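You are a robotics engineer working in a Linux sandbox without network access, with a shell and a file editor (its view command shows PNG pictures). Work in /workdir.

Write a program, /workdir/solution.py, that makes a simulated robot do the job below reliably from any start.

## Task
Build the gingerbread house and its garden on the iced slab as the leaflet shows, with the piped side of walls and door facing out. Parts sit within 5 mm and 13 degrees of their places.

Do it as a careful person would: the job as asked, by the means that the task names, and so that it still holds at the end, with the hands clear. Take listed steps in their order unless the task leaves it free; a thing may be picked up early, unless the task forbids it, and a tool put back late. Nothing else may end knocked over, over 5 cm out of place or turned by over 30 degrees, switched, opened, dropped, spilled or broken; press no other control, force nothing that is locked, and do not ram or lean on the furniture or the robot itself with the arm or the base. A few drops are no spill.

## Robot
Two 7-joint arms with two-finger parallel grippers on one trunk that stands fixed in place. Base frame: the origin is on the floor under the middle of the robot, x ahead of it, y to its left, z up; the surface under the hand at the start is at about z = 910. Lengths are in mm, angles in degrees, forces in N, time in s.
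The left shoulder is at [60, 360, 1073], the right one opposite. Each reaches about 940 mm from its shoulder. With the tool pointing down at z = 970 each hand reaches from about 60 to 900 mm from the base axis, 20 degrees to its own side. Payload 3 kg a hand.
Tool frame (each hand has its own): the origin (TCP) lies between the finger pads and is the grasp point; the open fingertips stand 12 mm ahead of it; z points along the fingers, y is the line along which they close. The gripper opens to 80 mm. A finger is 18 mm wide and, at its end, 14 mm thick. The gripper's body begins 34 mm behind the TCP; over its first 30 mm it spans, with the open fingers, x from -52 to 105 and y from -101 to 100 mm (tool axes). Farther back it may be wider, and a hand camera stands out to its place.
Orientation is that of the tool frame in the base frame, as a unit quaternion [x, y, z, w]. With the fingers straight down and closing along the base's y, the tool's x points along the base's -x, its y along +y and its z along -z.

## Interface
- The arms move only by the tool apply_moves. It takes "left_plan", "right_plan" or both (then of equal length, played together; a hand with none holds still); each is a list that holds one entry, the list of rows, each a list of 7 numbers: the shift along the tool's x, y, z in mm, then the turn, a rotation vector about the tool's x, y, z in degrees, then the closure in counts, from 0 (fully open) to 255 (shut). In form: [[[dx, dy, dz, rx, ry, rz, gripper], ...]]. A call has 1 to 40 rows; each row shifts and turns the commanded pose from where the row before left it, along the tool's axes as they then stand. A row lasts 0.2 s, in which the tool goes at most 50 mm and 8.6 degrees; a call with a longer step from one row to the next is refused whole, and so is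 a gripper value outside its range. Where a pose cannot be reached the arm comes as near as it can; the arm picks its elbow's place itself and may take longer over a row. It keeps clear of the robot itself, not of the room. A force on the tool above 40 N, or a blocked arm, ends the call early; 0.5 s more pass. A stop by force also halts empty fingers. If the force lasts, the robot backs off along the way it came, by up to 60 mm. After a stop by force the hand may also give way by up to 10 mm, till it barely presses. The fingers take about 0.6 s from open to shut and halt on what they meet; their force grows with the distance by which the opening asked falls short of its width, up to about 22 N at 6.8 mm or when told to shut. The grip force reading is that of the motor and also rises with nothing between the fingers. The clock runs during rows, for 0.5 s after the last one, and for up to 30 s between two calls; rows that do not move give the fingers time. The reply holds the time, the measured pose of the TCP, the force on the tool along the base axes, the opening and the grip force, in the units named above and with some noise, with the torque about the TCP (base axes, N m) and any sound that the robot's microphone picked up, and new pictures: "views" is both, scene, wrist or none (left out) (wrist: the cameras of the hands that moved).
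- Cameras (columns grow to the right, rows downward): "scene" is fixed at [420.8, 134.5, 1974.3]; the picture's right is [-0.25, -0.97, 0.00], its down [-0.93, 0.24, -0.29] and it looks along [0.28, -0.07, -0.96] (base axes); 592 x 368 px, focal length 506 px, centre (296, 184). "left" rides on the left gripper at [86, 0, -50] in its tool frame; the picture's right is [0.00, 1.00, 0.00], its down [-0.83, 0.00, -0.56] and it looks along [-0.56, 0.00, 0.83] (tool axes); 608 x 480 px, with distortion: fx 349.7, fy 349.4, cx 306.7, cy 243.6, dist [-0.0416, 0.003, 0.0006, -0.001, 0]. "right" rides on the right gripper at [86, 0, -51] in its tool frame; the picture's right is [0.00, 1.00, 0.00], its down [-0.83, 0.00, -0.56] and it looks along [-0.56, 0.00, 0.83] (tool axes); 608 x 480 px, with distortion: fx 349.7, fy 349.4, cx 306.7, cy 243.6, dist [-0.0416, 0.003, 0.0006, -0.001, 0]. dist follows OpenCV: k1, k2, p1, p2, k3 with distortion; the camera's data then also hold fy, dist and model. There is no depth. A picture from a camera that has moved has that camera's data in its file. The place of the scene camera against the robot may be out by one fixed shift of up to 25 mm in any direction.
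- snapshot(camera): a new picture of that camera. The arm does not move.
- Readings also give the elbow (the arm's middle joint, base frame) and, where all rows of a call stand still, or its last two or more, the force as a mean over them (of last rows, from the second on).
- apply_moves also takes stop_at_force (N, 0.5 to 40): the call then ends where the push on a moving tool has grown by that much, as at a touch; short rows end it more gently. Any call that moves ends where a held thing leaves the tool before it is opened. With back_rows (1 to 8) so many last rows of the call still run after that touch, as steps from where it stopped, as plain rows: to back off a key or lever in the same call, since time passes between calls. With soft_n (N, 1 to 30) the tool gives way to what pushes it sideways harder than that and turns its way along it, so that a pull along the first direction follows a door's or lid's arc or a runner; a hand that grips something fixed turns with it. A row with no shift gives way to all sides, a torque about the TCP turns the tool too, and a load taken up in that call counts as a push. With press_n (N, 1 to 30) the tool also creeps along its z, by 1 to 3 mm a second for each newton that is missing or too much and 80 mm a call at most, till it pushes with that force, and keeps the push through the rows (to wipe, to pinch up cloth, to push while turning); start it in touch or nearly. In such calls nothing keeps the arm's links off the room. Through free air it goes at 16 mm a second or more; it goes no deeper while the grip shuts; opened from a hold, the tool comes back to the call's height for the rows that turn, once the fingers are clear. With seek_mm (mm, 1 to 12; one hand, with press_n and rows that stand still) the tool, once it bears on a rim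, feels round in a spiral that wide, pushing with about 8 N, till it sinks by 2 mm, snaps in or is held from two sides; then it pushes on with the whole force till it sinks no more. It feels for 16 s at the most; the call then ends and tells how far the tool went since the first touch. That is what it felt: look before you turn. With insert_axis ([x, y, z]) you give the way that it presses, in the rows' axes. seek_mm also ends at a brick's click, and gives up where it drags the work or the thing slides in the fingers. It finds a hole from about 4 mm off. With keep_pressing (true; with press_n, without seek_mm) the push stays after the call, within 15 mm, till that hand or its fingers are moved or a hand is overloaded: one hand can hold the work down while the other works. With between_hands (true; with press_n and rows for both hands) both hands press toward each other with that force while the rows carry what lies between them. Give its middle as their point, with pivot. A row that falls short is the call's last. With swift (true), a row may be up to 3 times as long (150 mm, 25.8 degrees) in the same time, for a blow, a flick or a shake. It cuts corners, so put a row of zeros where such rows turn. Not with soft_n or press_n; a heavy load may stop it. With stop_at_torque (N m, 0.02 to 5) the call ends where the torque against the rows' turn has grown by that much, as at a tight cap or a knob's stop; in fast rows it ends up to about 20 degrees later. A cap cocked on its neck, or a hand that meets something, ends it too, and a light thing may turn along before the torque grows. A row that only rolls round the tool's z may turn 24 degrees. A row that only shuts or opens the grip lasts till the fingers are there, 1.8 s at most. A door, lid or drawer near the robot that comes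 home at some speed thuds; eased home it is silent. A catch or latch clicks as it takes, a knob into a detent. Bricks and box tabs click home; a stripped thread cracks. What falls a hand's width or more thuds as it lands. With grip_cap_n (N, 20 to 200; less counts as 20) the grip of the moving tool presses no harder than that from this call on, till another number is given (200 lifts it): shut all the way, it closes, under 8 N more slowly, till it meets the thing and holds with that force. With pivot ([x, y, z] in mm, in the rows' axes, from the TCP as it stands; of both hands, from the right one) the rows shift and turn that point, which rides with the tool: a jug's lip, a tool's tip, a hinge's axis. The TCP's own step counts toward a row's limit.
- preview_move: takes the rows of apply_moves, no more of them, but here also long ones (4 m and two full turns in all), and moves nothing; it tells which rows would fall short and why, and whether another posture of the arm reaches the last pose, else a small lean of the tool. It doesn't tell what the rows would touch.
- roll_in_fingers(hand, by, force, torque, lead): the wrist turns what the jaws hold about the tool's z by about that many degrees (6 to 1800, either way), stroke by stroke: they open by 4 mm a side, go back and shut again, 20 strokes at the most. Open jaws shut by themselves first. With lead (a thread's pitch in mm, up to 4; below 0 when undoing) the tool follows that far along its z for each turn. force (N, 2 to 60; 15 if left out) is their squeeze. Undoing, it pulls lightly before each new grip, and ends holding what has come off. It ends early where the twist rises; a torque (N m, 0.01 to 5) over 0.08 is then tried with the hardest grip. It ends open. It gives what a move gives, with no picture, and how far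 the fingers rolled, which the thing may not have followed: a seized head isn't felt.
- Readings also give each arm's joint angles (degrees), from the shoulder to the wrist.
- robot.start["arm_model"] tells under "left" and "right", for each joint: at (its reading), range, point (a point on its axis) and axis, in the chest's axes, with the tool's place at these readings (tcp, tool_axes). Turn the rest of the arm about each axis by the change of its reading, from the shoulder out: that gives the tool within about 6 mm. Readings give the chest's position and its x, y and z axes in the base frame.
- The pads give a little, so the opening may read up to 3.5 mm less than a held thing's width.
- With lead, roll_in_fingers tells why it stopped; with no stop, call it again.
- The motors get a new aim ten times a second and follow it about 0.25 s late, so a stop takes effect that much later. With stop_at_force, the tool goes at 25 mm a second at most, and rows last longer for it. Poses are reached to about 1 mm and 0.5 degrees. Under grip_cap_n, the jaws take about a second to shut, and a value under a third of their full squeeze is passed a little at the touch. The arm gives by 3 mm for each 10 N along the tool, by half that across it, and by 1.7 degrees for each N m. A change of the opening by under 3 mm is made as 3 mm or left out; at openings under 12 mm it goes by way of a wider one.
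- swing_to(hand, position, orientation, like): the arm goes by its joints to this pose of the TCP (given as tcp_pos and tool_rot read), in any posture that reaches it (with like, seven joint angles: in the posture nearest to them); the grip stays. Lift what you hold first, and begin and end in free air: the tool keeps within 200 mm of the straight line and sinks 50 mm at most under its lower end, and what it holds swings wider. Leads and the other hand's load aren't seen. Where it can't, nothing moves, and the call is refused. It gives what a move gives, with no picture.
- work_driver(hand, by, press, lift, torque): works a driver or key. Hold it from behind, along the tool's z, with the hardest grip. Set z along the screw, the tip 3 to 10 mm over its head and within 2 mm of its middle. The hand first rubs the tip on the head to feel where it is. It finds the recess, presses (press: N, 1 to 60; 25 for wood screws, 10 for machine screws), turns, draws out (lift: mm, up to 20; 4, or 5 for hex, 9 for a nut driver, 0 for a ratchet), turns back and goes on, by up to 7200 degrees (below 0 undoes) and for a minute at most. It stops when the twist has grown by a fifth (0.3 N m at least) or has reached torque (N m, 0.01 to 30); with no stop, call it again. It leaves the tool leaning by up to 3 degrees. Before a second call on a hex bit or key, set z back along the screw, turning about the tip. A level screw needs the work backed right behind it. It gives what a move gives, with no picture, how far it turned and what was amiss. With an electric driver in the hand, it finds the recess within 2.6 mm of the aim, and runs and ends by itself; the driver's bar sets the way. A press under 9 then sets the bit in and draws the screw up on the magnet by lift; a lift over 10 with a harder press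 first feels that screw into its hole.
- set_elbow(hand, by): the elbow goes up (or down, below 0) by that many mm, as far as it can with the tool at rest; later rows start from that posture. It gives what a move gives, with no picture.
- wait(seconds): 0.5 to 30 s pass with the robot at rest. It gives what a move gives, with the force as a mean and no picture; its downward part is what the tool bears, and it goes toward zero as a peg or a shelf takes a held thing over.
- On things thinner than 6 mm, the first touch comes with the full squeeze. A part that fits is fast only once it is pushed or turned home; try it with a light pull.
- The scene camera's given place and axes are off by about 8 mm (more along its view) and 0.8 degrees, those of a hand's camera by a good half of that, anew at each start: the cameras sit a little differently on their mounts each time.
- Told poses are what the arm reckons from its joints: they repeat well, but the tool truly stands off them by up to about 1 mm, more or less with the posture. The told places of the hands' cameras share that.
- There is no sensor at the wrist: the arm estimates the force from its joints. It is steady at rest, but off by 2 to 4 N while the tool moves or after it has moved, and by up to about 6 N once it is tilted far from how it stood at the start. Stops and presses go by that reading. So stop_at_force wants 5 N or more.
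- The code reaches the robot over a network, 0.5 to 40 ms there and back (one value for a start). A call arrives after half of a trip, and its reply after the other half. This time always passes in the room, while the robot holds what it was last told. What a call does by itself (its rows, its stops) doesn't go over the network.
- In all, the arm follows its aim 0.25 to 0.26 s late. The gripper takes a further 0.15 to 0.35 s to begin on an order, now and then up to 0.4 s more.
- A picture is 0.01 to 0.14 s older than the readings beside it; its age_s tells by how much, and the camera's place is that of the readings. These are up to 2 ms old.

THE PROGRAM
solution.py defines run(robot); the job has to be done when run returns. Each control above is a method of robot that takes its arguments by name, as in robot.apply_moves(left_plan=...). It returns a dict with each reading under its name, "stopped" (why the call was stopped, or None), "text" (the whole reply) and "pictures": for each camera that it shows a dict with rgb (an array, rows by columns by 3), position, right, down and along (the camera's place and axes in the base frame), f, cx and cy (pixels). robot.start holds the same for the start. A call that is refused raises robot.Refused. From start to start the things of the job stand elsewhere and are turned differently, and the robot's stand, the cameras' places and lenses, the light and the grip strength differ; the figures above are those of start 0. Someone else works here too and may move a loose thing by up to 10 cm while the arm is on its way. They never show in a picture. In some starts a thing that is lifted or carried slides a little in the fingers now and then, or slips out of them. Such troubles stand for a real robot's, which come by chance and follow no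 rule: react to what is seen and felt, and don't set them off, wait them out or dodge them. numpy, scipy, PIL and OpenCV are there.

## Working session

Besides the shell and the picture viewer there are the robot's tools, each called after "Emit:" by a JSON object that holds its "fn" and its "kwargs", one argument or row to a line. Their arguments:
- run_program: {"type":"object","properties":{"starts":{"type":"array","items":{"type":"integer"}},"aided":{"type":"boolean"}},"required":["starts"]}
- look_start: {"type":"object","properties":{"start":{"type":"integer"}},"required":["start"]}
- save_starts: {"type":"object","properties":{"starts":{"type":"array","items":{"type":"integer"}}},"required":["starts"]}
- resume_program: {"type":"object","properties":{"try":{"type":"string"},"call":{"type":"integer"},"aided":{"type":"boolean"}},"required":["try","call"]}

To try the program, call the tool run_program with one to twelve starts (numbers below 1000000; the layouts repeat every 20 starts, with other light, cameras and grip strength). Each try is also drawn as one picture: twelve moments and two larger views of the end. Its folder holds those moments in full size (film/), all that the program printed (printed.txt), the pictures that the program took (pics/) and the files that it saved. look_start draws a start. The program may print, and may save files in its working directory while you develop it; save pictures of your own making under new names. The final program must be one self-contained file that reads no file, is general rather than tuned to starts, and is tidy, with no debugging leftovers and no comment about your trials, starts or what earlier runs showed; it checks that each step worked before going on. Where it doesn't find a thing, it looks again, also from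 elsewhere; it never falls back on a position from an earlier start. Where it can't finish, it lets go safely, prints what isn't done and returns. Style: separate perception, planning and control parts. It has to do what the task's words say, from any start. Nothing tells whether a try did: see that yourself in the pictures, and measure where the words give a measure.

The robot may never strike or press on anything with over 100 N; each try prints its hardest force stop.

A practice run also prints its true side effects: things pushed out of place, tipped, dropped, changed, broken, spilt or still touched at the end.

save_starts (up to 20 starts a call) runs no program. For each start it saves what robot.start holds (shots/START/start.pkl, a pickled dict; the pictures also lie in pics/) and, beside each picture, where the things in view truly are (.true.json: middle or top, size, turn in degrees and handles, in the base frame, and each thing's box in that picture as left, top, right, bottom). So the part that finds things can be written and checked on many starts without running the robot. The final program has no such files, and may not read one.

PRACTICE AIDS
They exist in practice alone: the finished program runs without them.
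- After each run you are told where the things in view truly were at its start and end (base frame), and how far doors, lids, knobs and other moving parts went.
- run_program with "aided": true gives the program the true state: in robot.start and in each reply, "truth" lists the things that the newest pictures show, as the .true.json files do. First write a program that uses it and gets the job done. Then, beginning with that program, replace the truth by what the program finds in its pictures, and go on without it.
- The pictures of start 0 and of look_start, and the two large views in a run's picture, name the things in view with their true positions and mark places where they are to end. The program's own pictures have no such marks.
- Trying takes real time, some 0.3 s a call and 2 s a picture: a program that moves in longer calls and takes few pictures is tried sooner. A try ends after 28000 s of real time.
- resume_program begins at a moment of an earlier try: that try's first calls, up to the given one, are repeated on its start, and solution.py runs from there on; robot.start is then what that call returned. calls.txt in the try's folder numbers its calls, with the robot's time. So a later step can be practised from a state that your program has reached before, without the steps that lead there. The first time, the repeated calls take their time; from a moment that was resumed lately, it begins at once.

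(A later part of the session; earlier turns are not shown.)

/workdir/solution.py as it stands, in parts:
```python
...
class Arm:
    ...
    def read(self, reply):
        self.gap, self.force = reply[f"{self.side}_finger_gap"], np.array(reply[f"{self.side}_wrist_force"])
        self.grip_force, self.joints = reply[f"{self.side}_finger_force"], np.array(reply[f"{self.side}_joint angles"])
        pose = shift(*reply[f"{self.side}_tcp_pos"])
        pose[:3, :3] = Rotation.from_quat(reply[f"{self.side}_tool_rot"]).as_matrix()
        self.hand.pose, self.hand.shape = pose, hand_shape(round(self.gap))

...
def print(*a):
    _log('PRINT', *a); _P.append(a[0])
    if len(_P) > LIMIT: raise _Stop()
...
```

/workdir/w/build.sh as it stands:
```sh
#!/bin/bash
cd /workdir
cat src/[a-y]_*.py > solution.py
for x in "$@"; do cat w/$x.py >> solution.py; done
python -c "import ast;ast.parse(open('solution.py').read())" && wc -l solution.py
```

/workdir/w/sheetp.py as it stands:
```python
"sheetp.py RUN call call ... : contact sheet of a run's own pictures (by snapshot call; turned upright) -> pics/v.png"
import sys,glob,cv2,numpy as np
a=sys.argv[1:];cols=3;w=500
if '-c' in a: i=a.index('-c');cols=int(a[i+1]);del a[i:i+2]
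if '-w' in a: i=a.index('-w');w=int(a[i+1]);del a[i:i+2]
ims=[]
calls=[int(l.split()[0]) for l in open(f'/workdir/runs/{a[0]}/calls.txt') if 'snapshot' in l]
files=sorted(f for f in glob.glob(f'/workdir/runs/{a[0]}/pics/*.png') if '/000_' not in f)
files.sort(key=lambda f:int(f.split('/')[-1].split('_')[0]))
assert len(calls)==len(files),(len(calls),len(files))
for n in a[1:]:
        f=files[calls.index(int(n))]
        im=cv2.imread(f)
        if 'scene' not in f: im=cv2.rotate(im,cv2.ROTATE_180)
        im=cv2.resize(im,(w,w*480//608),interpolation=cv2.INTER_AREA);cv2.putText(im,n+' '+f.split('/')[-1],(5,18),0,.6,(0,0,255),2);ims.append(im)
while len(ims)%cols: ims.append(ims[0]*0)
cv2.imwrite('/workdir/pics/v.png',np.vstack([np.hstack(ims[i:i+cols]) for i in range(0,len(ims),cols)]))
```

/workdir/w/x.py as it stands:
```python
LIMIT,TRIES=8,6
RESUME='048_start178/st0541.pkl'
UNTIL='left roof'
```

```bash
cd /workdir; r=$(ls -d runs/*_start178 | tail -1); grep -E "=====|PRINT|slid|plan |NUDGE|SHOVE|IN PLACE|Trace|Error|recognise" $r/log.txt | sed -E 's/( [0-9]+\/[0-9]+)+//' | cut -c1-190
```

```text
[541 1s] ===== set in the door
[545 2s]   recognise [154, 155] door 0.35 [684.39  93.64 952.91] x [-1.   -0.06 -0.04] z [ 0.05 -0.12 -0.99] belief-truth [3.39 2.64 7.91] size [32.0, 7.0, 50.0]
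[553 7s]   recognise [157, 158, 159] door 0.87 [681.12  90.59 944.34] x [ 0.97 -0.01  0.23] z [-0.23 -0.    0.97] belief-truth [ 0.12 -0.41 -0.66] size [32.0, 7.0, 50.0]
[566 11s]   IN PLACE plain gable False [18.2  25.11] [18.01 -0.7  -2.53] belief-truth [-0.47  0.8  -0.03] size [126.0, 7.0, 93.0]
[566 12s]   IN PLACE star gable False [0. 0.] [0. 0. 0.] belief-truth [11.72  0.26  1.5 ] size [126.0, 7.0, 93.0]
[566 13s]   IN PLACE left side wall True [0.26 0.49] [ 0.14  0.08 -0.21] belief-truth [ 0.17  1.02 -0.21] size [75.0, 7.0, 56.0]
[566 15s]   IN PLACE right side wall True [0.9  0.34] [ 0.17 -0.87 -0.11] belief-truth [ 0.52  0.09 -0.11] size [75.0, 7.0, 56.0]
[566 16s]   IN PLACE chimney True [1.15 0.1 ] [-0.68 -0.7   0.61] belief-truth [0.39 0.2  1.11] size [22.0, 22.0, 110.0]
[571 18s]   recognise [166, 167] plain gable 0.90 [800.35  88.26 963.8 ] x [-0.9   0.    0.44] z [ 0.44 -0.    0.9 ] belief-truth [ 0.35  0.26 -0.2 ] size [126.0, 7.0, 93.0]
[571 21s]   plan plain gable NONE
[585 23s]   slid slab [-120.   24.    0.] [-124.25   22.09    0.  ] -0.6870229424673329
[589 25s]   recognise [170, 171] plain gable 0.94 [682.49 109.22 963.98] x [-0.91  0.01  0.41] z [ 0.41 -0.    0.91] belief-truth [ 0.49  0.22 -0.02] size [126.0, 7.0, 93.0]
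[589 26s]   plan plain gable | left g0.2 c0.0 gap25 at[ 0.  0. 72.] z[-0.4  -0.26 -0.88] | left g0.2 c0.0 gap25 at[ 0.  0. 72.] z[-0.   -0.26 -0.97]
[629 30s]   IN PLACE plain gable True [0.74 0.98] [-0.53 -0.52 -0.01] belief-truth [-1.17 -0.13  0.49] size [126.0, 7.0, 93.0]
[634 33s]   recognise [184, 185] star gable 0.86 [570.06 111.79 965.62] x [ 0.96 -0.01  0.28] z [-0.28  0.01  0.96] belief-truth [ 0.06 -0.21  0.62] size [126.0, 7.0, 93.0]
[642 42s]   recognise [187, 188, 189] star gable 0.85 [570.14 111.66 964.39] x [ 0.96 -0.01  0.27] z [-0.27  0.    0.96] belief-truth [ 0.14 -0.34 -0.61] size [126.0, 7.0, 93.0]
[642 43s]   plan star gable | left g0.0 c0.0 gap25 at[ 0.  0. 72.] z[ 0.27 -0.   -0.96] | left g0.0 c0.0 gap25 at[ 0.  0. 72.] z[ 0.  0. -1.]
[656 44s] PRINT Setback (lowering the star gable): the right arm did not arrive (right hand out of reach, approached as far as the arm can: row 17 (row 17: the arm would meet the other arm; 
[659 45s] PRINT Setback (lowering the star gable): the right arm did not arrive (right hand out of reach, approached as far as the arm can: row 7 (row 7: the arm would meet the other arm; sh
[667 45s] PRINT Setback (set in the door): it does not go in as it is held.
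[667 45s] ===== set in the door
[672 46s]   recognise [191, 192] door 0.94 [565.07 112.11 944.83] x [ 0.97 -0.02  0.26] z [-0.26 -0.    0.97] belief-truth [ 0.07  0.11 -0.17] size [32.0, 7.0, 50.0]
[685 49s]   IN PLACE plain gable True [0.35 0.43] [ 0.22 -0.24 -0.13] belief-truth [-0.46  0.4   0.37] size [126.0, 7.0, 93.0]
[685 50s]   IN PLACE left side wall True [0.3  0.57] [-0.11  0.2  -0.2 ] belief-truth [ 0.77  1.32 -0.2 ] size [75.0, 7.0, 56.0]
[685 51s]   IN PLACE right side wall True [1.01 0.54] [ 0.25 -0.97 -0.11] belief-truth [ 0.03  0.17 -0.11] size [75.0, 7.0, 56.0]
[685 53s]   IN PLACE chimney True [1.   0.05] [-0.43 -0.71  0.57] belief-truth [0.89 0.32 1.07] size [22.0, 22.0, 110.0]
[692 62s]   recognise [199, 200, 201] star gable 0.85 [569.5  111.44 964.01] x [ 0.96 -0.01  0.29] z [-0.29  0.    0.96] belief-truth [ 0.5   0.44 -0.99] size [126.0, 7.0, 93.0]
[692 63s]   plan star gable | left g0.0 c0.1 gap25 at[ 0.  0. 72.] z[ 0.29 -0.   -0.96] | left g0.0 c0.0 gap25 at[ 0.  0. 72.] z[ 0.  0. -1.]
[729 67s]   IN PLACE star gable True [0.84 0.23] [ 0.18  0.74 -0.35] belief-truth [0.1  0.23 0.15] size [126.0, 7.0, 93.0]
[735 68s]   recognise [212, 213] door 0.82 [564.89 112.15 944.74] x [ 0.96 -0.02  0.26] z [-0.26 -0.    0.96] belief-truth [ 0.89  0.15 -0.26] size [32.0, 7.0, 50.0]
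[735 70s]   plan door | left g3.3 c1.6 gap50 at[-7.5  0.  31. ] z[ 0.51 -0.   -0.86] | left g3.3 c1.2 gap50 at[-7.5  0.  31. ] z[ 0.26 -0.   -0.97]
[797 74s]   IN PLACE door True [0.22 0.56] [-0.21 -0.05  0.07] belief-truth [0.49 0.67 0.07] size [32.0, 7.0, 50.0]
[797 74s] ===== set in the right roof panel
[801 75s]   recognise [228, 229] right roof panel 0.88 [ 751.68 -205.63  944.23] x [ 1.   -0.02  0.01] z [-0.01  0.    1.  ] belief-truth [0.68 0.37 0.23] size [50.0, 110.0, 24.0]
[801 77s]   plan right roof panel | right g1.6 c0.0 gap36 at[-0.   -1.81 23.76] z[ 0.   -0.26 -0.97] | right g1.6 c0.8 gap36 at[-0.   -1.81 23.76] z[ 0.    0.38 -0.92]
[839 82s]   IN PLACE right roof panel True [0.67 1.2 ] [-0.58 -0.33 -0.01] belief-truth [ 0.09 -0.2   0.1 ] size [50.0, 110.0, 24.0]
```

```bash
cd /workdir; w/build.sh; awk 'length>120{print FILENAME": "FNR}' solution.py; python -m pyflakes solution.py 2>&1 | head; python - <<'E'
import ast,re
s=open('/workdir/solution.py').read();t=ast.parse(s)
names={n.name for n in ast.walk(t) if isinstance(n,(ast.FunctionDef,ast.ClassDef))}|{x.id for n in t.body if isinstance(n,ast.Assign) for tt in n.targets for x in ast.walk(tt) if isinstance(x,ast.Name)}
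print([n for n in names if len(re.findall(r'\b'+n+r'\b',s))<2])
E
cp solution.py w/clean_v2.py; head -30 solution.py
```

```text
2556 solution.py
python3.13: No module named pyflakes
['run']
"""Builds the gingerbread house and its garden on the iced slab, in the leaflet's order.

Both hand cameras are first calibrated on the slab's pattern of slots. The slab is drawn within
easy reach of both arms, every part is found, carried over its place, measured there by both
cameras, set in and checked, and at the end the slab is pushed back to where it stood.

Lengths are in mm, angles in degrees, and a pose is a 4 x 4 matrix in the base frame.
"""
import contextlib
import functools
import itertools
from dataclasses import dataclass

import cv2
import numpy as np
from scipy.spatial import ConvexHull, KDTree
from scipy.spatial.transform import Rotation

# --------------------------------------------------------------------------------------------
# Geometry
# --------------------------------------------------------------------------------------------

UP = np.array([0.0, 0.0, 1.0])
inverse = np.linalg.inv


def shift(x=0.0, y=0.0, z=0.0):
    pose = np.eye(4)
    pose[:3, 3] = x, y, z
    return pose
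```

Emit:
{"fn": "run_program", "kwargs": {
  "starts": [210,211,212,213,214,215,216,217,218,219]
}}

```text
start 210: the program ran to its end; ended at 2211 s after 1287 calls; force stops 0; side effects: none; picture: runs/056_start210/film.png
truly, at the start (base frame, mm): iced cake slab middle [787.0, 28.0, 919.0], turned -93.0 degrees; plain gable wall middle [831.0, 401.0, 968.0], turned -85.0 degrees; star gable wall middle [787.0, 397.0, 968.0], turned -85.0 degrees; gingerbread side wall middle [742.0, 393.0, 950.0], turned -85.0 degrees; gingerbread roof panel middle [825.0, -180.0, 944.0], turned -90.0 degrees; gingerbread fence middle [652.0, 384.0, 941.0], turned -85.0 degrees; peppermint stick middle [717.0, -175.0, 953.0], turned -90.0 degrees; gingerbread side wall middle [697.0, 389.0, 950.0], turned -85.0 degrees; gingerbread roof panel middle [825.0, -265.0, 944.0], turned -90.0 degrees; gingerbread fence middle [607.0, 380.0, 941.0], turned -85.0 degrees; peppermint stick middle [717.0, -225.0, 953.0], turned -90.0 degrees; wafer roll middle [573.0, -404.0, 916.0], turned 17.0 degrees; chocolate door middle [695.0, 253.0, 947.0], turned -85.0 degrees; gingerbread chimney middle [717.0, -355.0, 977.0], turned -90.0 degrees; green tree biscuit middle [844.0, 267.0, 956.0], turned -85.0 degrees; white tree biscuit middle [769.0, 260.0, 961.0], turned -85.0 degrees
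truly, at the end (base frame, mm): iced cake slab middle [766.0, 27.0, 919.0], turned -91.0 degrees; plain gable wall middle [852.0, 25.0, 966.0], turned 89.0 degrees; star gable wall middle [768.0, 27.0, 966.0], turned -91.0 degrees; gingerbread roof panel middle [811.0, 66.0, 1003.0], turned -91.0 degrees; gingerbread fence middle [663.0, 102.0, 939.0], turned 89.0 degrees; peppermint stick middle [662.0, 55.0, 951.0], turned 81.0 degrees; gingerbread side wall middle [809.0, -20.0, 948.0], turned -1.0 degrees; gingerbread roof panel middle [810.0, -14.0, 1003.0], turned -91.0 degrees; gingerbread fence middle [661.0, -46.0, 939.0], turned -91.0 degrees; peppermint stick middle [662.0, 3.0, 951.0], turned 26.0 degrees; wafer roll middle [810.0, 26.0, 1014.0], turned 89.0 degrees; chocolate door middle [758.0, 27.0, 945.0], turned -91.0 degrees; gingerbread chimney middle [819.0, -59.0, 975.0], turned -91.0 degrees; green tree biscuit middle [731.0, 121.0, 954.0], turned -91.0 degrees; white tree biscuit middle [732.0, 121.0, 959.0], turned -1.0 degrees; red gumdrop middle [714.0, -12.0, 932.0], turned 39.0 degrees
Setback (check the house): it leans, and no hand can get at it.
Setback (check the house): it leans, and no hand can get at it.
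Setback (check the house): it leans, and no hand can get at it.
Setback (check the house): it leans, and no hand can get at it.
Setback (check the house): it leans, and no hand can get at it.
The house and its garden stand.

start 211: the program ran to its end; ended at 1756 s after 1137 calls; force stops 0; side effects: none; picture: runs/056_start211/film.png
truly, at the start (base frame, mm): iced cake slab middle [672.0, 137.0, 919.0], turned -90.0 degrees; plain gable wall middle [799.0, 525.0, 968.0], turned -91.0 degrees; star gable wall middle [754.0, 526.0, 968.0], turned -91.0 degrees; gingerbread side wall middle [709.0, 528.0, 950.0], turned -91.0 degrees; gingerbread roof panel middle [764.0, -89.0, 944.0], turned -93.0 degrees; gingerbread fence middle [619.0, 530.0, 941.0], turned -91.0 degrees; peppermint stick middle [656.0, -78.0, 953.0], turned -93.0 degrees; gingerbread side wall middle [664.0, 529.0, 950.0], turned -91.0 degrees; gingerbread roof panel middle [760.0, -173.0, 944.0], turned -93.0 degrees; gingerbread fence middle [574.0, 531.0, 941.0], turned -91.0 degrees; peppermint stick middle [654.0, -128.0, 953.0], turned -93.0 degrees; wafer roll middle [698.0, 19.0, 934.0], turned 93.0 degrees; chocolate door middle [645.0, 394.0, 947.0], turned -91.0 degrees; gingerbread chimney middle [647.0, -258.0, 977.0], turned -93.0 degrees; green tree biscuit middle [795.0, 390.0, 956.0], turned -91.0 degrees; white tree biscuit middle [720.0, 392.0, 961.0], turned -91.0 degrees
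truly, at the end (base frame, mm): iced cake slab middle [672.0, 137.0, 919.0], turned -90.0 degrees; plain gable wall middle [758.0, 137.0, 966.0], turned 90.0 degrees; star gable wall middle [675.0, 138.0, 966.0], turned -90.0 degrees; gingerbread side wall middle [717.0, 183.0, 948.0], turned 180.0 degrees; gingerbread roof panel middle [716.0, 177.0, 1003.0], turned -90.0 degrees; gingerbread fence middle [568.0, 211.0, 939.0], turned -90.0 degrees; peppermint stick middle [568.0, 164.0, 951.0], turned -117.0 degrees; gingerbread side wall middle [716.0, 91.0, 948.0], turned 0.0 degrees; gingerbread roof panel middle [717.0, 98.0, 1003.0], turned 90.0 degrees; gingerbread fence middle [568.0, 64.0, 939.0], turned -90.0 degrees; peppermint stick middle [568.0, 112.0, 951.0], turned -93.0 degrees; wafer roll middle [717.0, 138.0, 1014.0], turned 90.0 degrees; chocolate door middle [664.0, 137.0, 945.0], turned -90.0 degrees; gingerbread chimney middle [726.0, 51.0, 975.0], turned 90.0 degrees; green tree biscuit middle [637.0, 232.0, 954.0], turned -90.0 degrees; white tree biscuit middle [637.0, 231.0, 959.0], turned 0.0 degrees
Setback (ready the yellow gumdrop): the right arm did not arrive (right hand out of reach, approached as far as the arm can: row 2 (row 2: the arm is stretched; short by 5.0 mm and 2.0 degrees)).
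The house and its garden stand.

start 212: the program ran to its end; ended at 1638 s after 1098 calls; force stops 0; side effects: none; picture: runs/056_start212/film.png
truly, at the start (base frame, mm): iced cake slab middle [752.0, -18.0, 919.0], turned -94.0 degrees; plain gable wall middle [842.0, 372.0, 968.0], turned -93.0 degrees; star gable wall middle [797.0, 374.0, 968.0], turned -93.0 degrees; gingerbread side wall middle [752.0, 377.0, 950.0], turned -93.0 degrees; gingerbread roof panel middle [825.0, -230.0, 944.0], turned -90.0 degrees; gingerbread fence middle [662.0, 382.0, 941.0], turned -93.0 degrees; peppermint stick middle [717.0, -225.0, 953.0], turned -90.0 degrees; gingerbread side wall middle [707.0, 379.0, 950.0], turned -93.0 degrees; gingerbread roof panel middle [825.0, -315.0, 944.0], turned -90.0 degrees; gingerbread fence middle [617.0, 384.0, 941.0], turned -93.0 degrees; peppermint stick middle [717.0, -275.0, 953.0], turned -90.0 degrees; wafer roll middle [706.0, -497.0, 916.0], turned -96.0 degrees; chocolate door middle [685.0, 245.0, 947.0], turned -93.0 degrees; gingerbread chimney middle [717.0, -405.0, 977.0], turned -90.0 degrees; green tree biscuit middle [834.0, 237.0, 956.0], turned -93.0 degrees; white tree biscuit middle [760.0, 241.0, 961.0], turned -93.0 degrees
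truly, at the end (base frame, mm): iced cake slab middle [741.0, 2.0, 919.0], turned -94.0 degrees; plain gable wall middle [827.0, -5.0, 966.0], turned 86.0 degrees; star gable wall middle [742.0, 1.0, 966.0], turned -94.0 degrees; gingerbread roof panel middle [788.0, 38.0, 1003.0], turned -94.0 degrees; gingerbread fence middle [642.0, 83.0, 939.0], turned 86.0 degrees; peppermint stick middle [639.0, 36.0, 951.0], turned 82.0 degrees; gingerbread side wall middle [781.0, -48.0, 948.0], turned -4.0 degrees; gingerbread roof panel middle [782.0, -41.0, 1003.0], turned -94.0 degrees; gingerbread fence middle [632.0, -64.0, 939.0], turned 85.0 degrees; peppermint stick middle [635.0, -16.0, 951.0], turned -123.0 degrees; wafer roll middle [785.0, -2.0, 1014.0], turned 86.0 degrees; chocolate door middle [732.0, 3.0, 945.0], turned -94.0 degrees; gingerbread chimney middle [788.0, -89.0, 975.0], turned -94.0 degrees; green tree biscuit middle [712.0, 98.0, 954.0], turned -94.0 degrees; white tree biscuit middle [712.0, 97.0, 959.0], turned -4.0 degrees; red gumdrop middle [686.0, -35.0, 932.0], turned -84.0 degrees
Setback (lowering the right side wall): the left hand has lost its hold.
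Setback (set in the right side wall): it slipped out of the fingers.
The house and its garden stand.

start 213: the program ran to its end; ended at 1714 s after 1117 calls; force stops 0; side effects: none; picture: runs/056_start213/film.png
truly, at the start (base frame, mm): iced cake slab middle [743.0, 97.0, 919.0], turned -91.0 degrees; plain gable wall middle [819.0, 472.0, 968.0], turned -83.0 degrees; star gable wall middle [774.0, 467.0, 968.0], turned -83.0 degrees; gingerbread side wall middle [729.0, 462.0, 950.0], turned -83.0 degrees; gingerbread roof panel middle [833.0, -117.0, 944.0], turned -87.0 degrees; gingerbread fence middle [640.0, 451.0, 941.0], turned -83.0 degrees; peppermint stick middle [725.0, -117.0, 953.0], turned -87.0 degrees; gingerbread side wall middle [685.0, 456.0, 950.0], turned -83.0 degrees; gingerbread roof panel middle [838.0, -202.0, 944.0], turned -87.0 degrees; gingerbread fence middle [595.0, 446.0, 941.0], turned -83.0 degrees; peppermint stick middle [728.0, -167.0, 953.0], turned -87.0 degrees; wafer roll middle [901.0, -323.0, 928.0], turned 143.0 degrees; chocolate door middle [686.0, 321.0, 947.0], turned -83.0 degrees; gingerbread chimney middle [734.0, -297.0, 977.0], turned -87.0 degrees; green tree biscuit middle [835.0, 338.0, 956.0], turned -83.0 degrees; white tree biscuit middle [760.0, 329.0, 961.0], turned -83.0 degrees
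truly, at the end (base frame, mm): iced cake slab middle [702.0, 98.0, 919.0], turned -89.0 degrees; plain gable wall middle [790.0, 98.0, 966.0], turned 90.0 degrees; star gable wall middle [705.0, 98.0, 966.0], turned -90.0 degrees; gingerbread side wall middle [747.0, 144.0, 948.0], turned -180.0 degrees; gingerbread roof panel middle [746.0, 137.0, 1003.0], turned -90.0 degrees; gingerbread fence middle [598.0, 170.0, 939.0], turned 90.0 degrees; peppermint stick middle [598.0, 123.0, 951.0], turned 75.0 degrees; gingerbread side wall middle [748.0, 52.0, 948.0], turned 0.0 degrees; gingerbread roof panel middle [747.0, 58.0, 1003.0], turned -90.0 degrees; gingerbread fence middle [598.0, 22.0, 939.0], turned -90.0 degrees; peppermint stick middle [598.0, 71.0, 951.0], turned 27.0 degrees; wafer roll middle [747.0, 98.0, 1014.0], turned 90.0 degrees; chocolate door middle [694.0, 98.0, 945.0], turned -89.0 degrees; gingerbread chimney middle [759.0, 12.0, 975.0], turned 91.0 degrees; green tree biscuit middle [666.0, 192.0, 954.0], turned -90.0 degrees; white tree biscuit middle [666.0, 191.0, 959.0], turned 1.0 degrees
Setback (set in the yellow gumdrop): the fingers find no hold on it.
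The house and its garden stand.

start 214: the program ran to its end; ended at 1684 s after 1092 calls; force stops 0; side effects: none; picture: runs/056_start214/film.png
truly, at the start (base frame, mm): iced cake slab middle [725.0, 27.0, 919.0], turned -94.0 degrees; plain gable wall middle [788.0, 430.0, 968.0], turned -85.0 degrees; star gable wall middle [744.0, 426.0, 968.0], turned -85.0 degrees; gingerbread side wall middle [699.0, 422.0, 950.0], turned -85.0 degrees; gingerbread roof panel middle [764.0, -187.0, 944.0], turned -88.0 degrees; gingerbread fence middle [609.0, 415.0, 941.0], turned -85.0 degrees; peppermint stick middle [655.0, -185.0, 953.0], turned -88.0 degrees; gingerbread side wall middle [654.0, 419.0, 950.0], turned -85.0 degrees; gingerbread roof panel middle [766.0, -272.0, 944.0], turned -88.0 degrees; gingerbread fence middle [564.0, 412.0, 941.0], turned -85.0 degrees; peppermint stick middle [657.0, -235.0, 953.0], turned -88.0 degrees; wafer roll middle [692.0, -462.0, 916.0], turned -26.0 degrees; chocolate door middle [650.0, 283.0, 947.0], turned -85.0 degrees; gingerbread chimney middle [661.0, -365.0, 977.0], turned -88.0 degrees; green tree biscuit middle [799.0, 295.0, 956.0], turned -85.0 degrees; white tree biscuit middle [724.0, 289.0, 961.0], turned -85.0 degrees
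truly, at the end (base frame, mm): iced cake slab middle [712.0, 29.0, 919.0], turned -93.0 degrees; plain gable wall middle [799.0, 24.0, 966.0], turned 87.0 degrees; star gable wall middle [715.0, 28.0, 966.0], turned -93.0 degrees; gingerbread side wall middle [759.0, 73.0, 948.0], turned 177.0 degrees; gingerbread roof panel middle [760.0, 66.0, 1003.0], turned -93.0 degrees; gingerbread fence middle [612.0, 108.0, 939.0], turned 87.0 degrees; peppermint stick middle [609.0, 60.0, 951.0], turned 84.0 degrees; gingerbread side wall middle [755.0, -19.0, 948.0], turned -3.0 degrees; gingerbread roof panel middle [756.0, -14.0, 1003.0], turned -93.0 degrees; gingerbread fence middle [605.0, -41.0, 939.0], turned -93.0 degrees; peppermint stick middle [608.0, 8.0, 951.0], turned -111.0 degrees; wafer roll middle [758.0, 26.0, 1014.0], turned 87.0 degrees; chocolate door middle [703.0, 29.0, 945.0], turned -93.0 degrees; gingerbread chimney middle [763.0, -60.0, 975.0], turned -93.0 degrees; green tree biscuit middle [682.0, 125.0, 954.0], turned -93.0 degrees; white tree biscuit middle [681.0, 124.0, 959.0], turned -3.0 degrees
The house and its garden stand.

start 215: the program ran to its end; ended at 1612 s after 1061 calls; force stops 0; side effects: none; picture: runs/056_start215/film.png
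truly, at the start (base frame, mm): iced cake slab middle [779.0, -22.0, 919.0], turned -94.0 degrees; plain gable wall middle [831.0, 344.0, 968.0], turned -89.0 degrees; star gable wall middle [786.0, 343.0, 968.0], turned -89.0 degrees; gingerbread side wall middle [741.0, 343.0, 950.0], turned -89.0 degrees; gingerbread roof panel middle [825.0, -230.0, 944.0], turned -90.0 degrees; gingerbread fence middle [651.0, 342.0, 941.0], turned -89.0 degrees; peppermint stick middle [717.0, -225.0, 953.0], turned -90.0 degrees; gingerbread side wall middle [696.0, 342.0, 950.0], turned -89.0 degrees; gingerbread roof panel middle [825.0, -315.0, 944.0], turned -90.0 degrees; gingerbread fence middle [606.0, 341.0, 941.0], turned -89.0 degrees; peppermint stick middle [717.0, -275.0, 953.0], turned -90.0 degrees; wafer roll middle [805.0, -124.0, 934.0], turned -54.0 degrees; chocolate door middle [683.0, 207.0, 947.0], turned -89.0 degrees; gingerbread chimney middle [717.0, -405.0, 977.0], turned -90.0 degrees; green tree biscuit middle [833.0, 209.0, 956.0], turned -89.0 degrees; white tree biscuit middle [758.0, 208.0, 961.0], turned -89.0 degrees
truly, at the end (base frame, mm): iced cake slab middle [764.0, -5.0, 919.0], turned -92.0 degrees; plain gable wall middle [850.0, -8.0, 966.0], turned 88.0 degrees; star gable wall middle [767.0, -5.0, 966.0], turned -92.0 degrees; gingerbread roof panel middle [810.0, 33.0, 1003.0], turned -92.0 degrees; gingerbread fence middle [663.0, 73.0, 939.0], turned 88.0 degrees; peppermint stick middle [661.0, 26.0, 951.0], turned 43.0 degrees; gingerbread side wall middle [806.0, -52.0, 948.0], turned -3.0 degrees; gingerbread roof panel middle [806.0, -46.0, 1003.0], turned -92.0 degrees; gingerbread fence middle [658.0, -75.0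, 939.0], turned -93.0 degrees; peppermint stick middle [659.0, -26.0, 951.0], turned -30.0 degrees; wafer roll middle [808.0, -6.0, 1014.0], turned 88.0 degrees; chocolate door middle [755.0, -4.0, 945.0], turned -92.0 degrees; gingerbread chimney middle [815.0, -93.0, 975.0], turned 178.0 degrees; green tree biscuit middle [732.0, 90.0, 954.0], turned -92.0 degrees; white tree biscuit middle [732.0, 90.0, 959.0], turned -2.0 degrees; red gumdrop middle [711.0, -43.0, 932.0], turned 16.0 degrees
The house and its garden stand.

start 216: the program ran to its end; ended at 932 s after 480 calls; force stops 0; side effects: none; picture: runs/056_start216/film.png
truly, at the start (base frame, mm): iced cake slab middle [781.0, 70.0, 919.0], turned -91.0 degrees; plain gable wall middle [858.0, 443.0, 968.0], turned -86.0 degrees; star gable wall middle [813.0, 440.0, 968.0], turned -86.0 degrees; gingerbread side wall middle [769.0, 436.0, 950.0], turned -86.0 degrees; gingerbread roof panel middle [792.0, -166.0, 944.0], turned -87.0 degrees; gingerbread fence middle [679.0, 429.0, 941.0], turned -86.0 degrees; peppermint stick middle [684.0, -167.0, 953.0], turned -87.0 degrees; gingerbread side wall middle [724.0, 433.0, 950.0], turned -86.0 degrees; gingerbread roof panel middle [797.0, -251.0, 944.0], turned -87.0 degrees; gingerbread fence middle [634.0, 426.0, 941.0], turned -86.0 degrees; peppermint stick middle [687.0, -217.0, 953.0], turned -87.0 degrees; wafer roll middle [812.0, -298.0, 928.0], turned 96.0 degrees; chocolate door middle [719.0, 297.0, 947.0], turned -86.0 degrees; gingerbread chimney middle [694.0, -347.0, 977.0], turned -87.0 degrees; green tree biscuit middle [869.0, 308.0, 956.0], turned -86.0 degrees; white tree biscuit middle [794.0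, 303.0, 961.0], turned -86.0 degrees
truly, at the end (base frame, mm): iced cake slab middle [766.0, 86.0, 919.0], turned -87.0 degrees; plain gable wall middle [853.0, 91.0, 966.0], turned 93.0 degrees; star gable wall middle [769.0, 86.0, 966.0], turned -87.0 degrees; gingerbread side wall middle [808.0, 134.0, 948.0], turned -176.0 degrees; gingerbread roof panel middle [792.0, -166.0, 944.0], turned -87.0 degrees; gingerbread fence middle [651.0, 429.0, 941.0], turned -86.0 degrees; peppermint stick middle [684.0, -167.0, 953.0], turned -87.0 degrees; gingerbread side wall middle [813.0, 43.0, 948.0], turned 3.0 degrees; gingerbread roof panel middle [797.0, -251.0, 944.0], turned -87.0 degrees; gingerbread fence middle [606.0, 426.0, 941.0], turned -86.0 degrees; peppermint stick middle [687.0, -217.0, 953.0], turned -87.0 degrees; wafer roll middle [812.0, -297.0, 929.0], turned 96.0 degrees; chocolate door middle [691.0, 296.0, 947.0], turned -86.0 degrees; gingerbread chimney middle [694.0, -347.0, 977.0], turned -87.0 degrees; green tree biscuit middle [840.0, 307.0, 956.0], turned -86.0 degrees; white tree biscuit middle [765.0, 302.0, 961.0], turned -86.0 degrees
Setback (set in the chimney): it is no longer where it was.
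Setback (set in the chimney): it is no longer where it was.
Setback (set in the chimney): it is no longer where it was.
Setback (set in the chimney): it is no longer where it was.
Setback (set in the chimney): it is no longer where it was.
Setback (set in the chimney): it is no longer where it was.
Not done: set in the chimney; set in the door; set in the right roof panel; set in the left roof panel; set in the wafer roll; set in the green tree; set in the white tree; set in the red gumdrop; set in the green gumdrop; set in the yellow gumdrop; check the house; set in the right fence; set in the left fence; set in the left stick; set in the right stick; check all parts.

start 217: the program ran to its end; ended at 1718 s after 1128 calls; force stops 0; side effects: none; picture: runs/056_start217/film.png
truly, at the start (base frame, mm): iced cake slab middle [700.0, 35.0, 919.0], turned -90.0 degrees; plain gable wall middle [825.0, 407.0, 968.0], turned -99.0 degrees; star gable wall middle [781.0, 414.0, 968.0], turned -99.0 degrees; gingerbread side wall middle [737.0, 421.0, 950.0], turned -99.0 degrees; gingerbread roof panel middle [792.0, -179.0, 944.0], turned -92.0 degrees; gingerbread fence middle [648.0, 435.0, 941.0], turned -99.0 degrees; peppermint stick middle [685.0, -170.0, 953.0], turned -92.0 degrees; gingerbread side wall middle [692.0, 428.0, 950.0], turned -99.0 degrees; gingerbread roof panel middle [789.0, -264.0, 944.0], turned -92.0 degrees; gingerbread fence middle [603.0, 442.0, 941.0], turned -99.0 degrees; peppermint stick middle [683.0, -220.0, 953.0], turned -92.0 degrees; wafer roll middle [617.0, -387.0, 928.0], turned 89.0 degrees; chocolate door middle [656.0, 297.0, 947.0], turned -99.0 degrees; gingerbread chimney middle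 [678.0, -350.0, 977.0], turned -92.0 degrees; green tree biscuit middle [805.0, 274.0, 956.0], turned -99.0 degrees; white tree biscuit middle [730.0, 285.0, 961.0], turned -99.0 degrees
truly, at the end (base frame, mm): iced cake slab middle [679.0, 40.0, 919.0], turned -89.0 degrees; plain gable wall middle [766.0, 41.0, 966.0], turned 91.0 degrees; star gable wall middle [682.0, 40.0, 966.0], turned -90.0 degrees; gingerbread side wall middle [723.0, 87.0, 948.0], turned -180.0 degrees; gingerbread roof panel middle [724.0, 80.0, 1003.0], turned -89.0 degrees; gingerbread fence middle [574.0, 113.0, 939.0], turned 90.0 degrees; peppermint stick middle [574.0, 65.0, 951.0], turned -3.0 degrees; gingerbread side wall middle [725.0, -5.0, 948.0], turned 0.0 degrees; gingerbread roof panel middle [725.0, 1.0, 1003.0], turned -89.0 degrees; gingerbread fence middle [576.0, -34.0, 939.0], turned -89.0 degrees; peppermint stick middle [575.0, 13.0, 951.0], turned 27.0 degrees; wafer roll middle [724.0, 41.0, 1014.0], turned 91.0 degrees; chocolate door middle [671.0, 40.0, 945.0], turned -89.0 degrees; gingerbread chimney middle [735.0, -45.0, 975.0], turned -89.0 degrees; green tree biscuit middle [643.0, 134.0, 954.0], turned -89.0 degrees; white tree biscuit middle [644.0, 133.0, 959.0], turned 1.0 degrees
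Setback (set in the red gumdrop): the fingers find no hold on it.
The house and its garden stand.

start 218: the program ran to its end; ended at 1668 s after 1103 calls; force stops 0; side effects: none; picture: runs/056_start218/film.png
truly, at the start (base frame, mm): iced cake slab middle [702.0, 89.0, 919.0], turned -91.0 degrees; plain gable wall middle [805.0, 439.0, 968.0], turned -95.0 degrees; star gable wall middle [760.0, 443.0, 968.0], turned -95.0 degrees; gingerbread side wall middle [715.0, 446.0, 950.0], turned -95.0 degrees; gingerbread roof panel middle [753.0, -121.0, 944.0], turned -91.0 degrees; gingerbread fence middle [626.0, 453.0, 941.0], turned -95.0 degrees; peppermint stick middle [645.0, -114.0, 953.0], turned -91.0 degrees; gingerbread side wall middle [671.0, 450.0, 950.0], turned -95.0 degrees; gingerbread roof panel middle [751.0, -206.0, 944.0], turned -91.0 degrees; gingerbread fence middle [581.0, 457.0, 941.0], turned -95.0 degrees; peppermint stick middle [644.0, -164.0, 953.0], turned -91.0 degrees; wafer roll middle [491.0, -255.0, 923.0], turned 44.0 degrees; chocolate door middle [645.0, 316.0, 947.0], turned -95.0 degrees; gingerbread chimney middle [641.0, -294.0, 977.0], turned -91.0 degrees; green tree biscuit middle [794.0, 304.0, 956.0], turned -95.0 degrees; white tree biscuit middle [720.0, 310.0, 961.0], turned -95.0 degrees
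truly, at the end (base frame, mm): iced cake slab middle [689.0, 99.0, 919.0], turned -91.0 degrees; plain gable wall middle [776.0, 97.0, 966.0], turned 89.0 degrees; star gable wall middle [692.0, 98.0, 966.0], turned -91.0 degrees; gingerbread side wall middle [734.0, 144.0, 948.0], turned 179.0 degrees; gingerbread roof panel middle [735.0, 137.0, 1003.0], turned 89.0 degrees; gingerbread fence middle [587.0, 174.0, 939.0], turned 89.0 degrees; peppermint stick middle [586.0, 126.0, 951.0], turned -42.0 degrees; gingerbread side wall middle [733.0, 51.0, 948.0], turned -2.0 degrees; gingerbread roof panel middle [733.0, 58.0, 1003.0], turned -91.0 degrees; gingerbread fence middle [583.0, 27.0, 939.0], turned -91.0 degrees; peppermint stick middle [585.0, 74.0, 951.0], turned 21.0 degrees; wafer roll middle [734.0, 98.0, 1014.0], turned 89.0 degrees; chocolate door middle [680.0, 98.0, 945.0], turned -91.0 degrees; gingerbread chimney middle [742.0, 11.0, 975.0], turned -91.0 degrees; green tree biscuit middle [656.0, 193.0, 954.0], turned -91.0 degrees; white tree biscuit middle [656.0, 194.0, 959.0], turned -1.0 degrees
Setback (lowering the door): it stopped 6 mm and 1 degrees from its place.
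The house and its garden stand.

start 219: the program ran to its end; ended at 1733 s after 1115 calls; force stops 0; side effects: none; picture: runs/056_start219/film.png
truly, at the start (base frame, mm): iced cake slab middle [666.0, -61.0, 919.0], turned -90.0 degrees; plain gable wall middle [782.0, 317.0, 968.0], turned -83.0 degrees; star gable wall middle [737.0, 312.0, 968.0], turned -83.0 degrees; gingerbread side wall middle [693.0, 306.0, 950.0], turned -83.0 degrees; gingerbread roof panel middle [780.0, -284.0, 944.0], turned -95.0 degrees; gingerbread fence middle [603.0, 295.0, 941.0], turned -83.0 degrees; peppermint stick middle [673.0, -270.0, 953.0], turned -95.0 degrees; gingerbread side wall middle [648.0, 301.0, 950.0], turned -83.0 degrees; gingerbread roof panel middle [773.0, -369.0, 944.0], turned -95.0 degrees; gingerbread fence middle [559.0, 290.0, 941.0], turned -83.0 degrees; peppermint stick middle [669.0, -320.0, 953.0], turned -95.0 degrees; wafer roll middle [658.0, -562.0, 916.0], turned -108.0 degrees; chocolate door middle [650.0, 165.0, 947.0], turned -83.0 degrees; gingerbread chimney middle [658.0, -450.0, 977.0], turned -95.0 degrees; green tree biscuit middle [799.0, 183.0, 956.0], turned -83.0 degrees; white tree biscuit middle [724.0, 174.0, 961.0], turned -83.0 degrees
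truly, at the end (base frame, mm): iced cake slab middle [653.0, -44.0, 919.0], turned -87.0 degrees; plain gable wall middle [739.0, -39.0, 966.0], turned 93.0 degrees; star gable wall middle [656.0, -43.0, 966.0], turned -87.0 degrees; gingerbread roof panel middle [696.0, -1.0, 1003.0], turned -87.0 degrees; gingerbread fence middle [545.0, 24.0, 939.0], turned 93.0 degrees; peppermint stick middle [547.0, -23.0, 951.0], turned 22.0 degrees; gingerbread side wall middle [701.0, -86.0, 948.0], turned 4.0 degrees; gingerbread roof panel middle [701.0, -81.0, 1003.0], turned 93.0 degrees; gingerbread fence middle [554.0, -123.0, 939.0], turned -86.0 degrees; peppermint stick middle [551.0, -75.0, 951.0], turned -15.0 degrees; wafer roll middle [697.0, -41.0, 1014.0], turned 93.0 degrees; chocolate door middle [644.0, -45.0, 945.0], turned -87.0 degrees; gingerbread chimney middle [713.0, -127.0, 975.0], turned -177.0 degrees; green tree biscuit middle [612.0, 48.0, 954.0], turned -87.0 degrees; white tree biscuit middle [612.0, 48.0, 959.0], turned 3.0 degrees; red gumdrop middle [604.0, -87.0, 932.0], turned -130.0 degrees
Setback (ready the green gumdrop): it is no longer where it was.
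The house and its garden stand.
```

```bash
cd /workdir; ls runs/056_start210 runs/056_start210/film; cat w/chk.py; for r in 210 216; do wc -l runs/056_start$r/calls.txt; done
```

```text
runs/056_start210:
calls.txt
film
film.png
pics
printed.txt
solution.py

runs/056_start210/film:
00_0s.png
01_40s.png
02_145s.png
03_215s.png
04_353s.png
05_493s.png
06_757s.png
07_1051s.png
08_1299s.png
09_1539s.png
10_1914s.png
11_2211s.png
"chk.py RUN... | chk.py -f file-with-'truly, at the end'-lines : place and facing of all parts against the slab"
from ds import *
import re
NAME={'plain gable':'plain gable wall','star gable':'star gable wall','side wall':'gingerbread side wall','roof':'gingerbread roof panel','fence':'gingerbread fence','stick':'peppermint stick','wafer':'wafer roll','door':'chocolate door','chimney':'gingerbread chimney','green tree':'green tree biscuit','white tree':'white tree biscuit','red':'red gumdrop','green gum':'green gumdrop','yellow':'yellow gumdrop'}
def check(label,T):
    s=[t for t in T if 'slab' in t['name']][0];S0=shift(*s['centre'])@turn(z=s['yaw']+90)@shift(44.5,0,9)
    P=World().parts;rows=[];miss=[]
    for p in P:
        nm=[v for k,v in NAME.items() if k in p.name][0];want=apply(S0@p.seat,p.shape.middle)
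        C=[t for t in T if t['name']==nm]
        t=min(C,key=lambda t:np.linalg.norm(t['centre']-want)) if C else None
        twin=sum(q.kind is p.kind for q in P)
        if t is None or (len(C)<twin and np.linalg.norm(t['centre']-want)>20): miss.append(p.name);continue
        per=360/len(p.kind.symmetries) if not p.kind.round else 180 if 'wafer' in p.name else 1e-9
        y=heading((S0@p.seat)[:3,2 if 'wafer' in p.name else 0])-90
        rows.append((p.name,t['centre']-want,(t['yaw']-y+per/2)%per-per/2,want))
    # the slab's turn is told to a degree only
    D=np.array([r[1] for r in rows]);d=np.linalg.norm(D,axis=1);a=np.abs([r[2] for r in rows])
    print(label,'OK ' if d.max()<5 and a.max()<13 else 'BAD',f'worst {d.max():.1f} mm ({rows[d.argmax()][0]}), {a.max():.0f} deg ({rows[a.argmax()][0]}); not listed:',miss)
    for r,x,y in zip(rows,d,a):
        if x>3.5 or y>8: print('    ',r[0],r[1],f'{r[2]:.0f}')
if sys.argv[1]=='-f':
    for k,l in enumerate(open(sys.argv[2])):
        T=[dict(name=n.strip(),centre=np.array(c.split(','),float),yaw=float(y)) for n,c,y in re.findall(r'([a-z ]+?) (?:middle )?\[([^\]]+)\],? (?:turned )?(-?[\d.]+)',l)]
        if T: check(l.split()[0],T)
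else:
    for run in sys.argv[1:]:
        r=Run(run);T=[]
        for n in sorted(r.d)[::-1][:7]:
            X=r.raw(n)['truth'];X=X['things'] if isinstance(X,dict) else X
            for t in X:
                if 'centre' in t and not any(u['name']==t['name'] and np.linalg.norm(np.subtract(u['centre'],t['centre']))<15 for u in T): T.append(t)
        check(run,T)
1287 runs/056_start210/calls.txt
480 runs/056_start216/calls.txt
```

View /workdir/runs/056_start210/film.png

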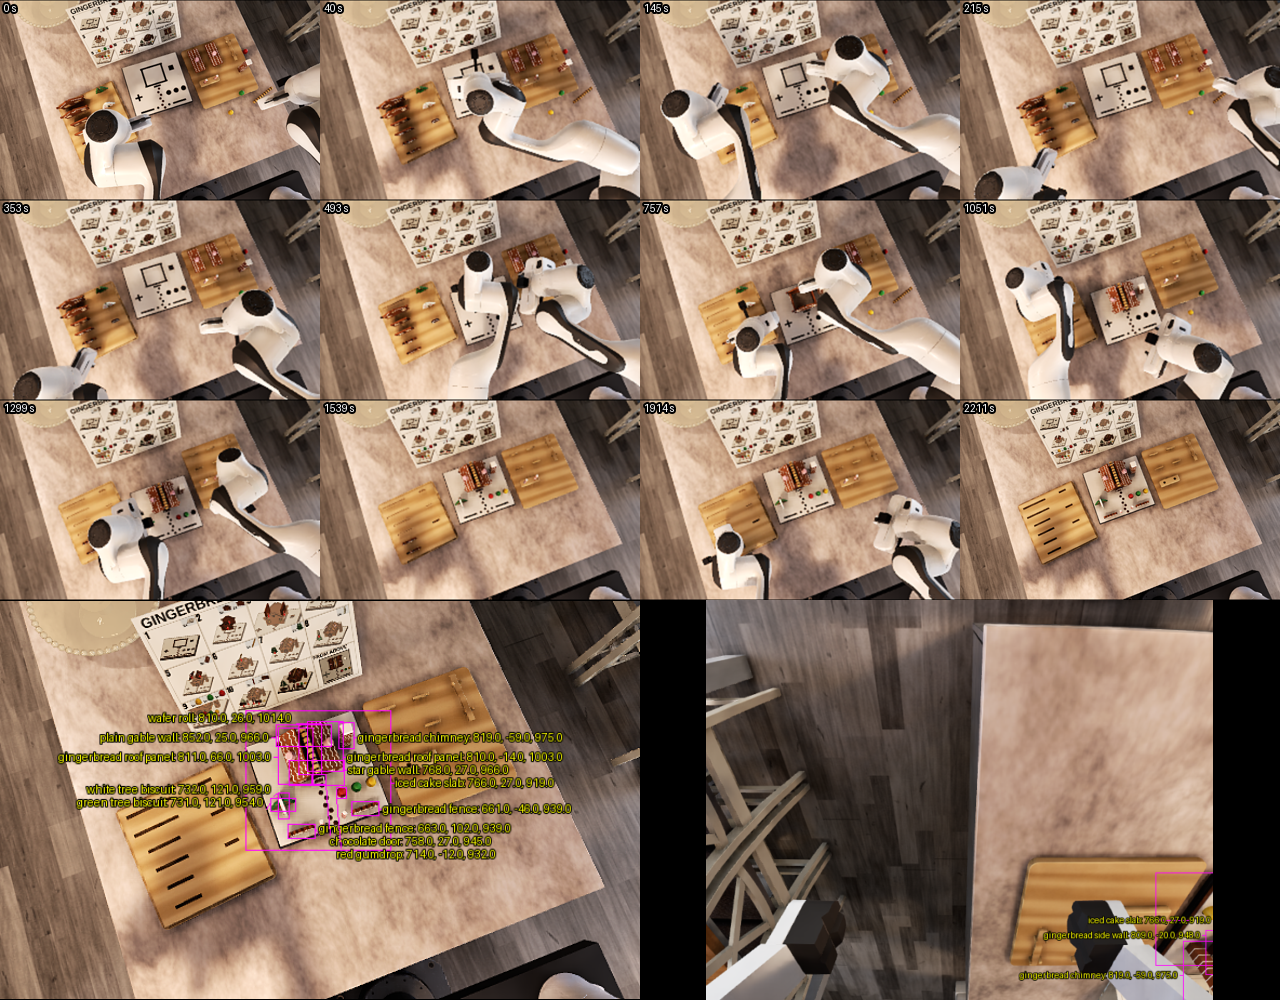

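```bash
cd /workdir; awk '$4=="snapshot" && $2>1380 && $2<1990{printf "%s(%d) ",$1,$2}' runs/056_start210/calls.txt; echo; awk '$4=="snapshot" && $2>2150{printf "%s(%d) ",$1,$2}' runs/056_start210/calls.txt; echo;  awk '$4=="snapshot" && $2>720{printf "%s(%d) ",$1,$2}' runs/056_start216/calls.txt; ls runs/056_start216/pics | tail -5; cat runs/056_start216/pics/$(ls runs/056_start216/pics | grep json | tail -1)
```

```text
910(1381) 912(1384) 914(1387) 917(1397) 919(1401) 921(1404) 923(1430) 926(1438) 932(1453) 943(1468) 945(1472) 947(1476) 949(1484) 951(1487) 953(1490) 956(1501) 958(1504) 962(1513) 965(1543) 967(1547) 969(1555) 971(1558) 973(1562) 976(1572) 978(1575) 980(1578) 983(1607) 985(1611) 987(1619) 989(1622) 991(1626) 994(1636) 998(1646) 1000(1649) 1002(1674) 1007(1689) 1009(1697) 1011(1700) 1013(1704) 1016(1714) 1018(1717) 1022(1726) 1025(1757) 1027(1760) 1029(1769) 1031(1772) 1033(1776) 1036(1786) 1038(1789) 1040(1792) 1043(1821) 1045(1825) 1056(1869) 1058(1872) 1064(1885) 1066(1889) 1068(1897) 1081(1914) 1084(1921) 1085(1921) 1087(1924) 1088(1924) 1091(1927) 1092(1927) 1097(1932) 1099(1934) 1101(1938) 1103(1943) 1105(1948) 1116(1962) 1119(1972) 1120(1972) 1124(1976) 1125(1976) 1131(1982) 1132(1982) 1139(1989) 
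1272(2150) 1274(2153) 1276(2157) 1279(2167) 1281(2170) 1285(2179) 
399(724) 401(730) 403(734) 405(738) 407(741) 409(745) 412(754) 414(757) 416(760) 418(772) 420(776) 422(781) 424(786) 426(790) 428(795) 432(805) 434(809) 437(818) 439(821) 441(824) 443(835) 445(840) 447(844) 449(850) 451(854) 453(858) 455(861) 457(865) 460(874) 462(877) 464(881) 468(896) 470(900) 472(904) 474(909) 478(923) 517_right.png
519_left.json
519_left.png
524_left.json
524_left.png
{"position": [652.0, 118.0, 1191.1], "right": [0.2606, 0.9654, 0.0037], "down": [0.7491, -0.2046, 0.6301], "along": [0.6091, -0.1615, -0.7765], "f": 349.7, "cx": 306.7, "cy": 243.6, "fy": 349.4, "dist": [-0.0416, 0.003, 0.0006, -0.001, 0], "model": "radial", "age_s": 0.046}
```

```bash
cd /workdir/w; python sheetp.py 056_start210 910 912 917 921 923 926 932 962 965 967 969 973 -c 4 -w 420; cp ../pics/v.png ../pics/v1.png; python sheetp.py 056_start216 399 401 403 405 407 409 412 414 416 418 420 422 -c 4 -w 420
```

```text
(no output)
```

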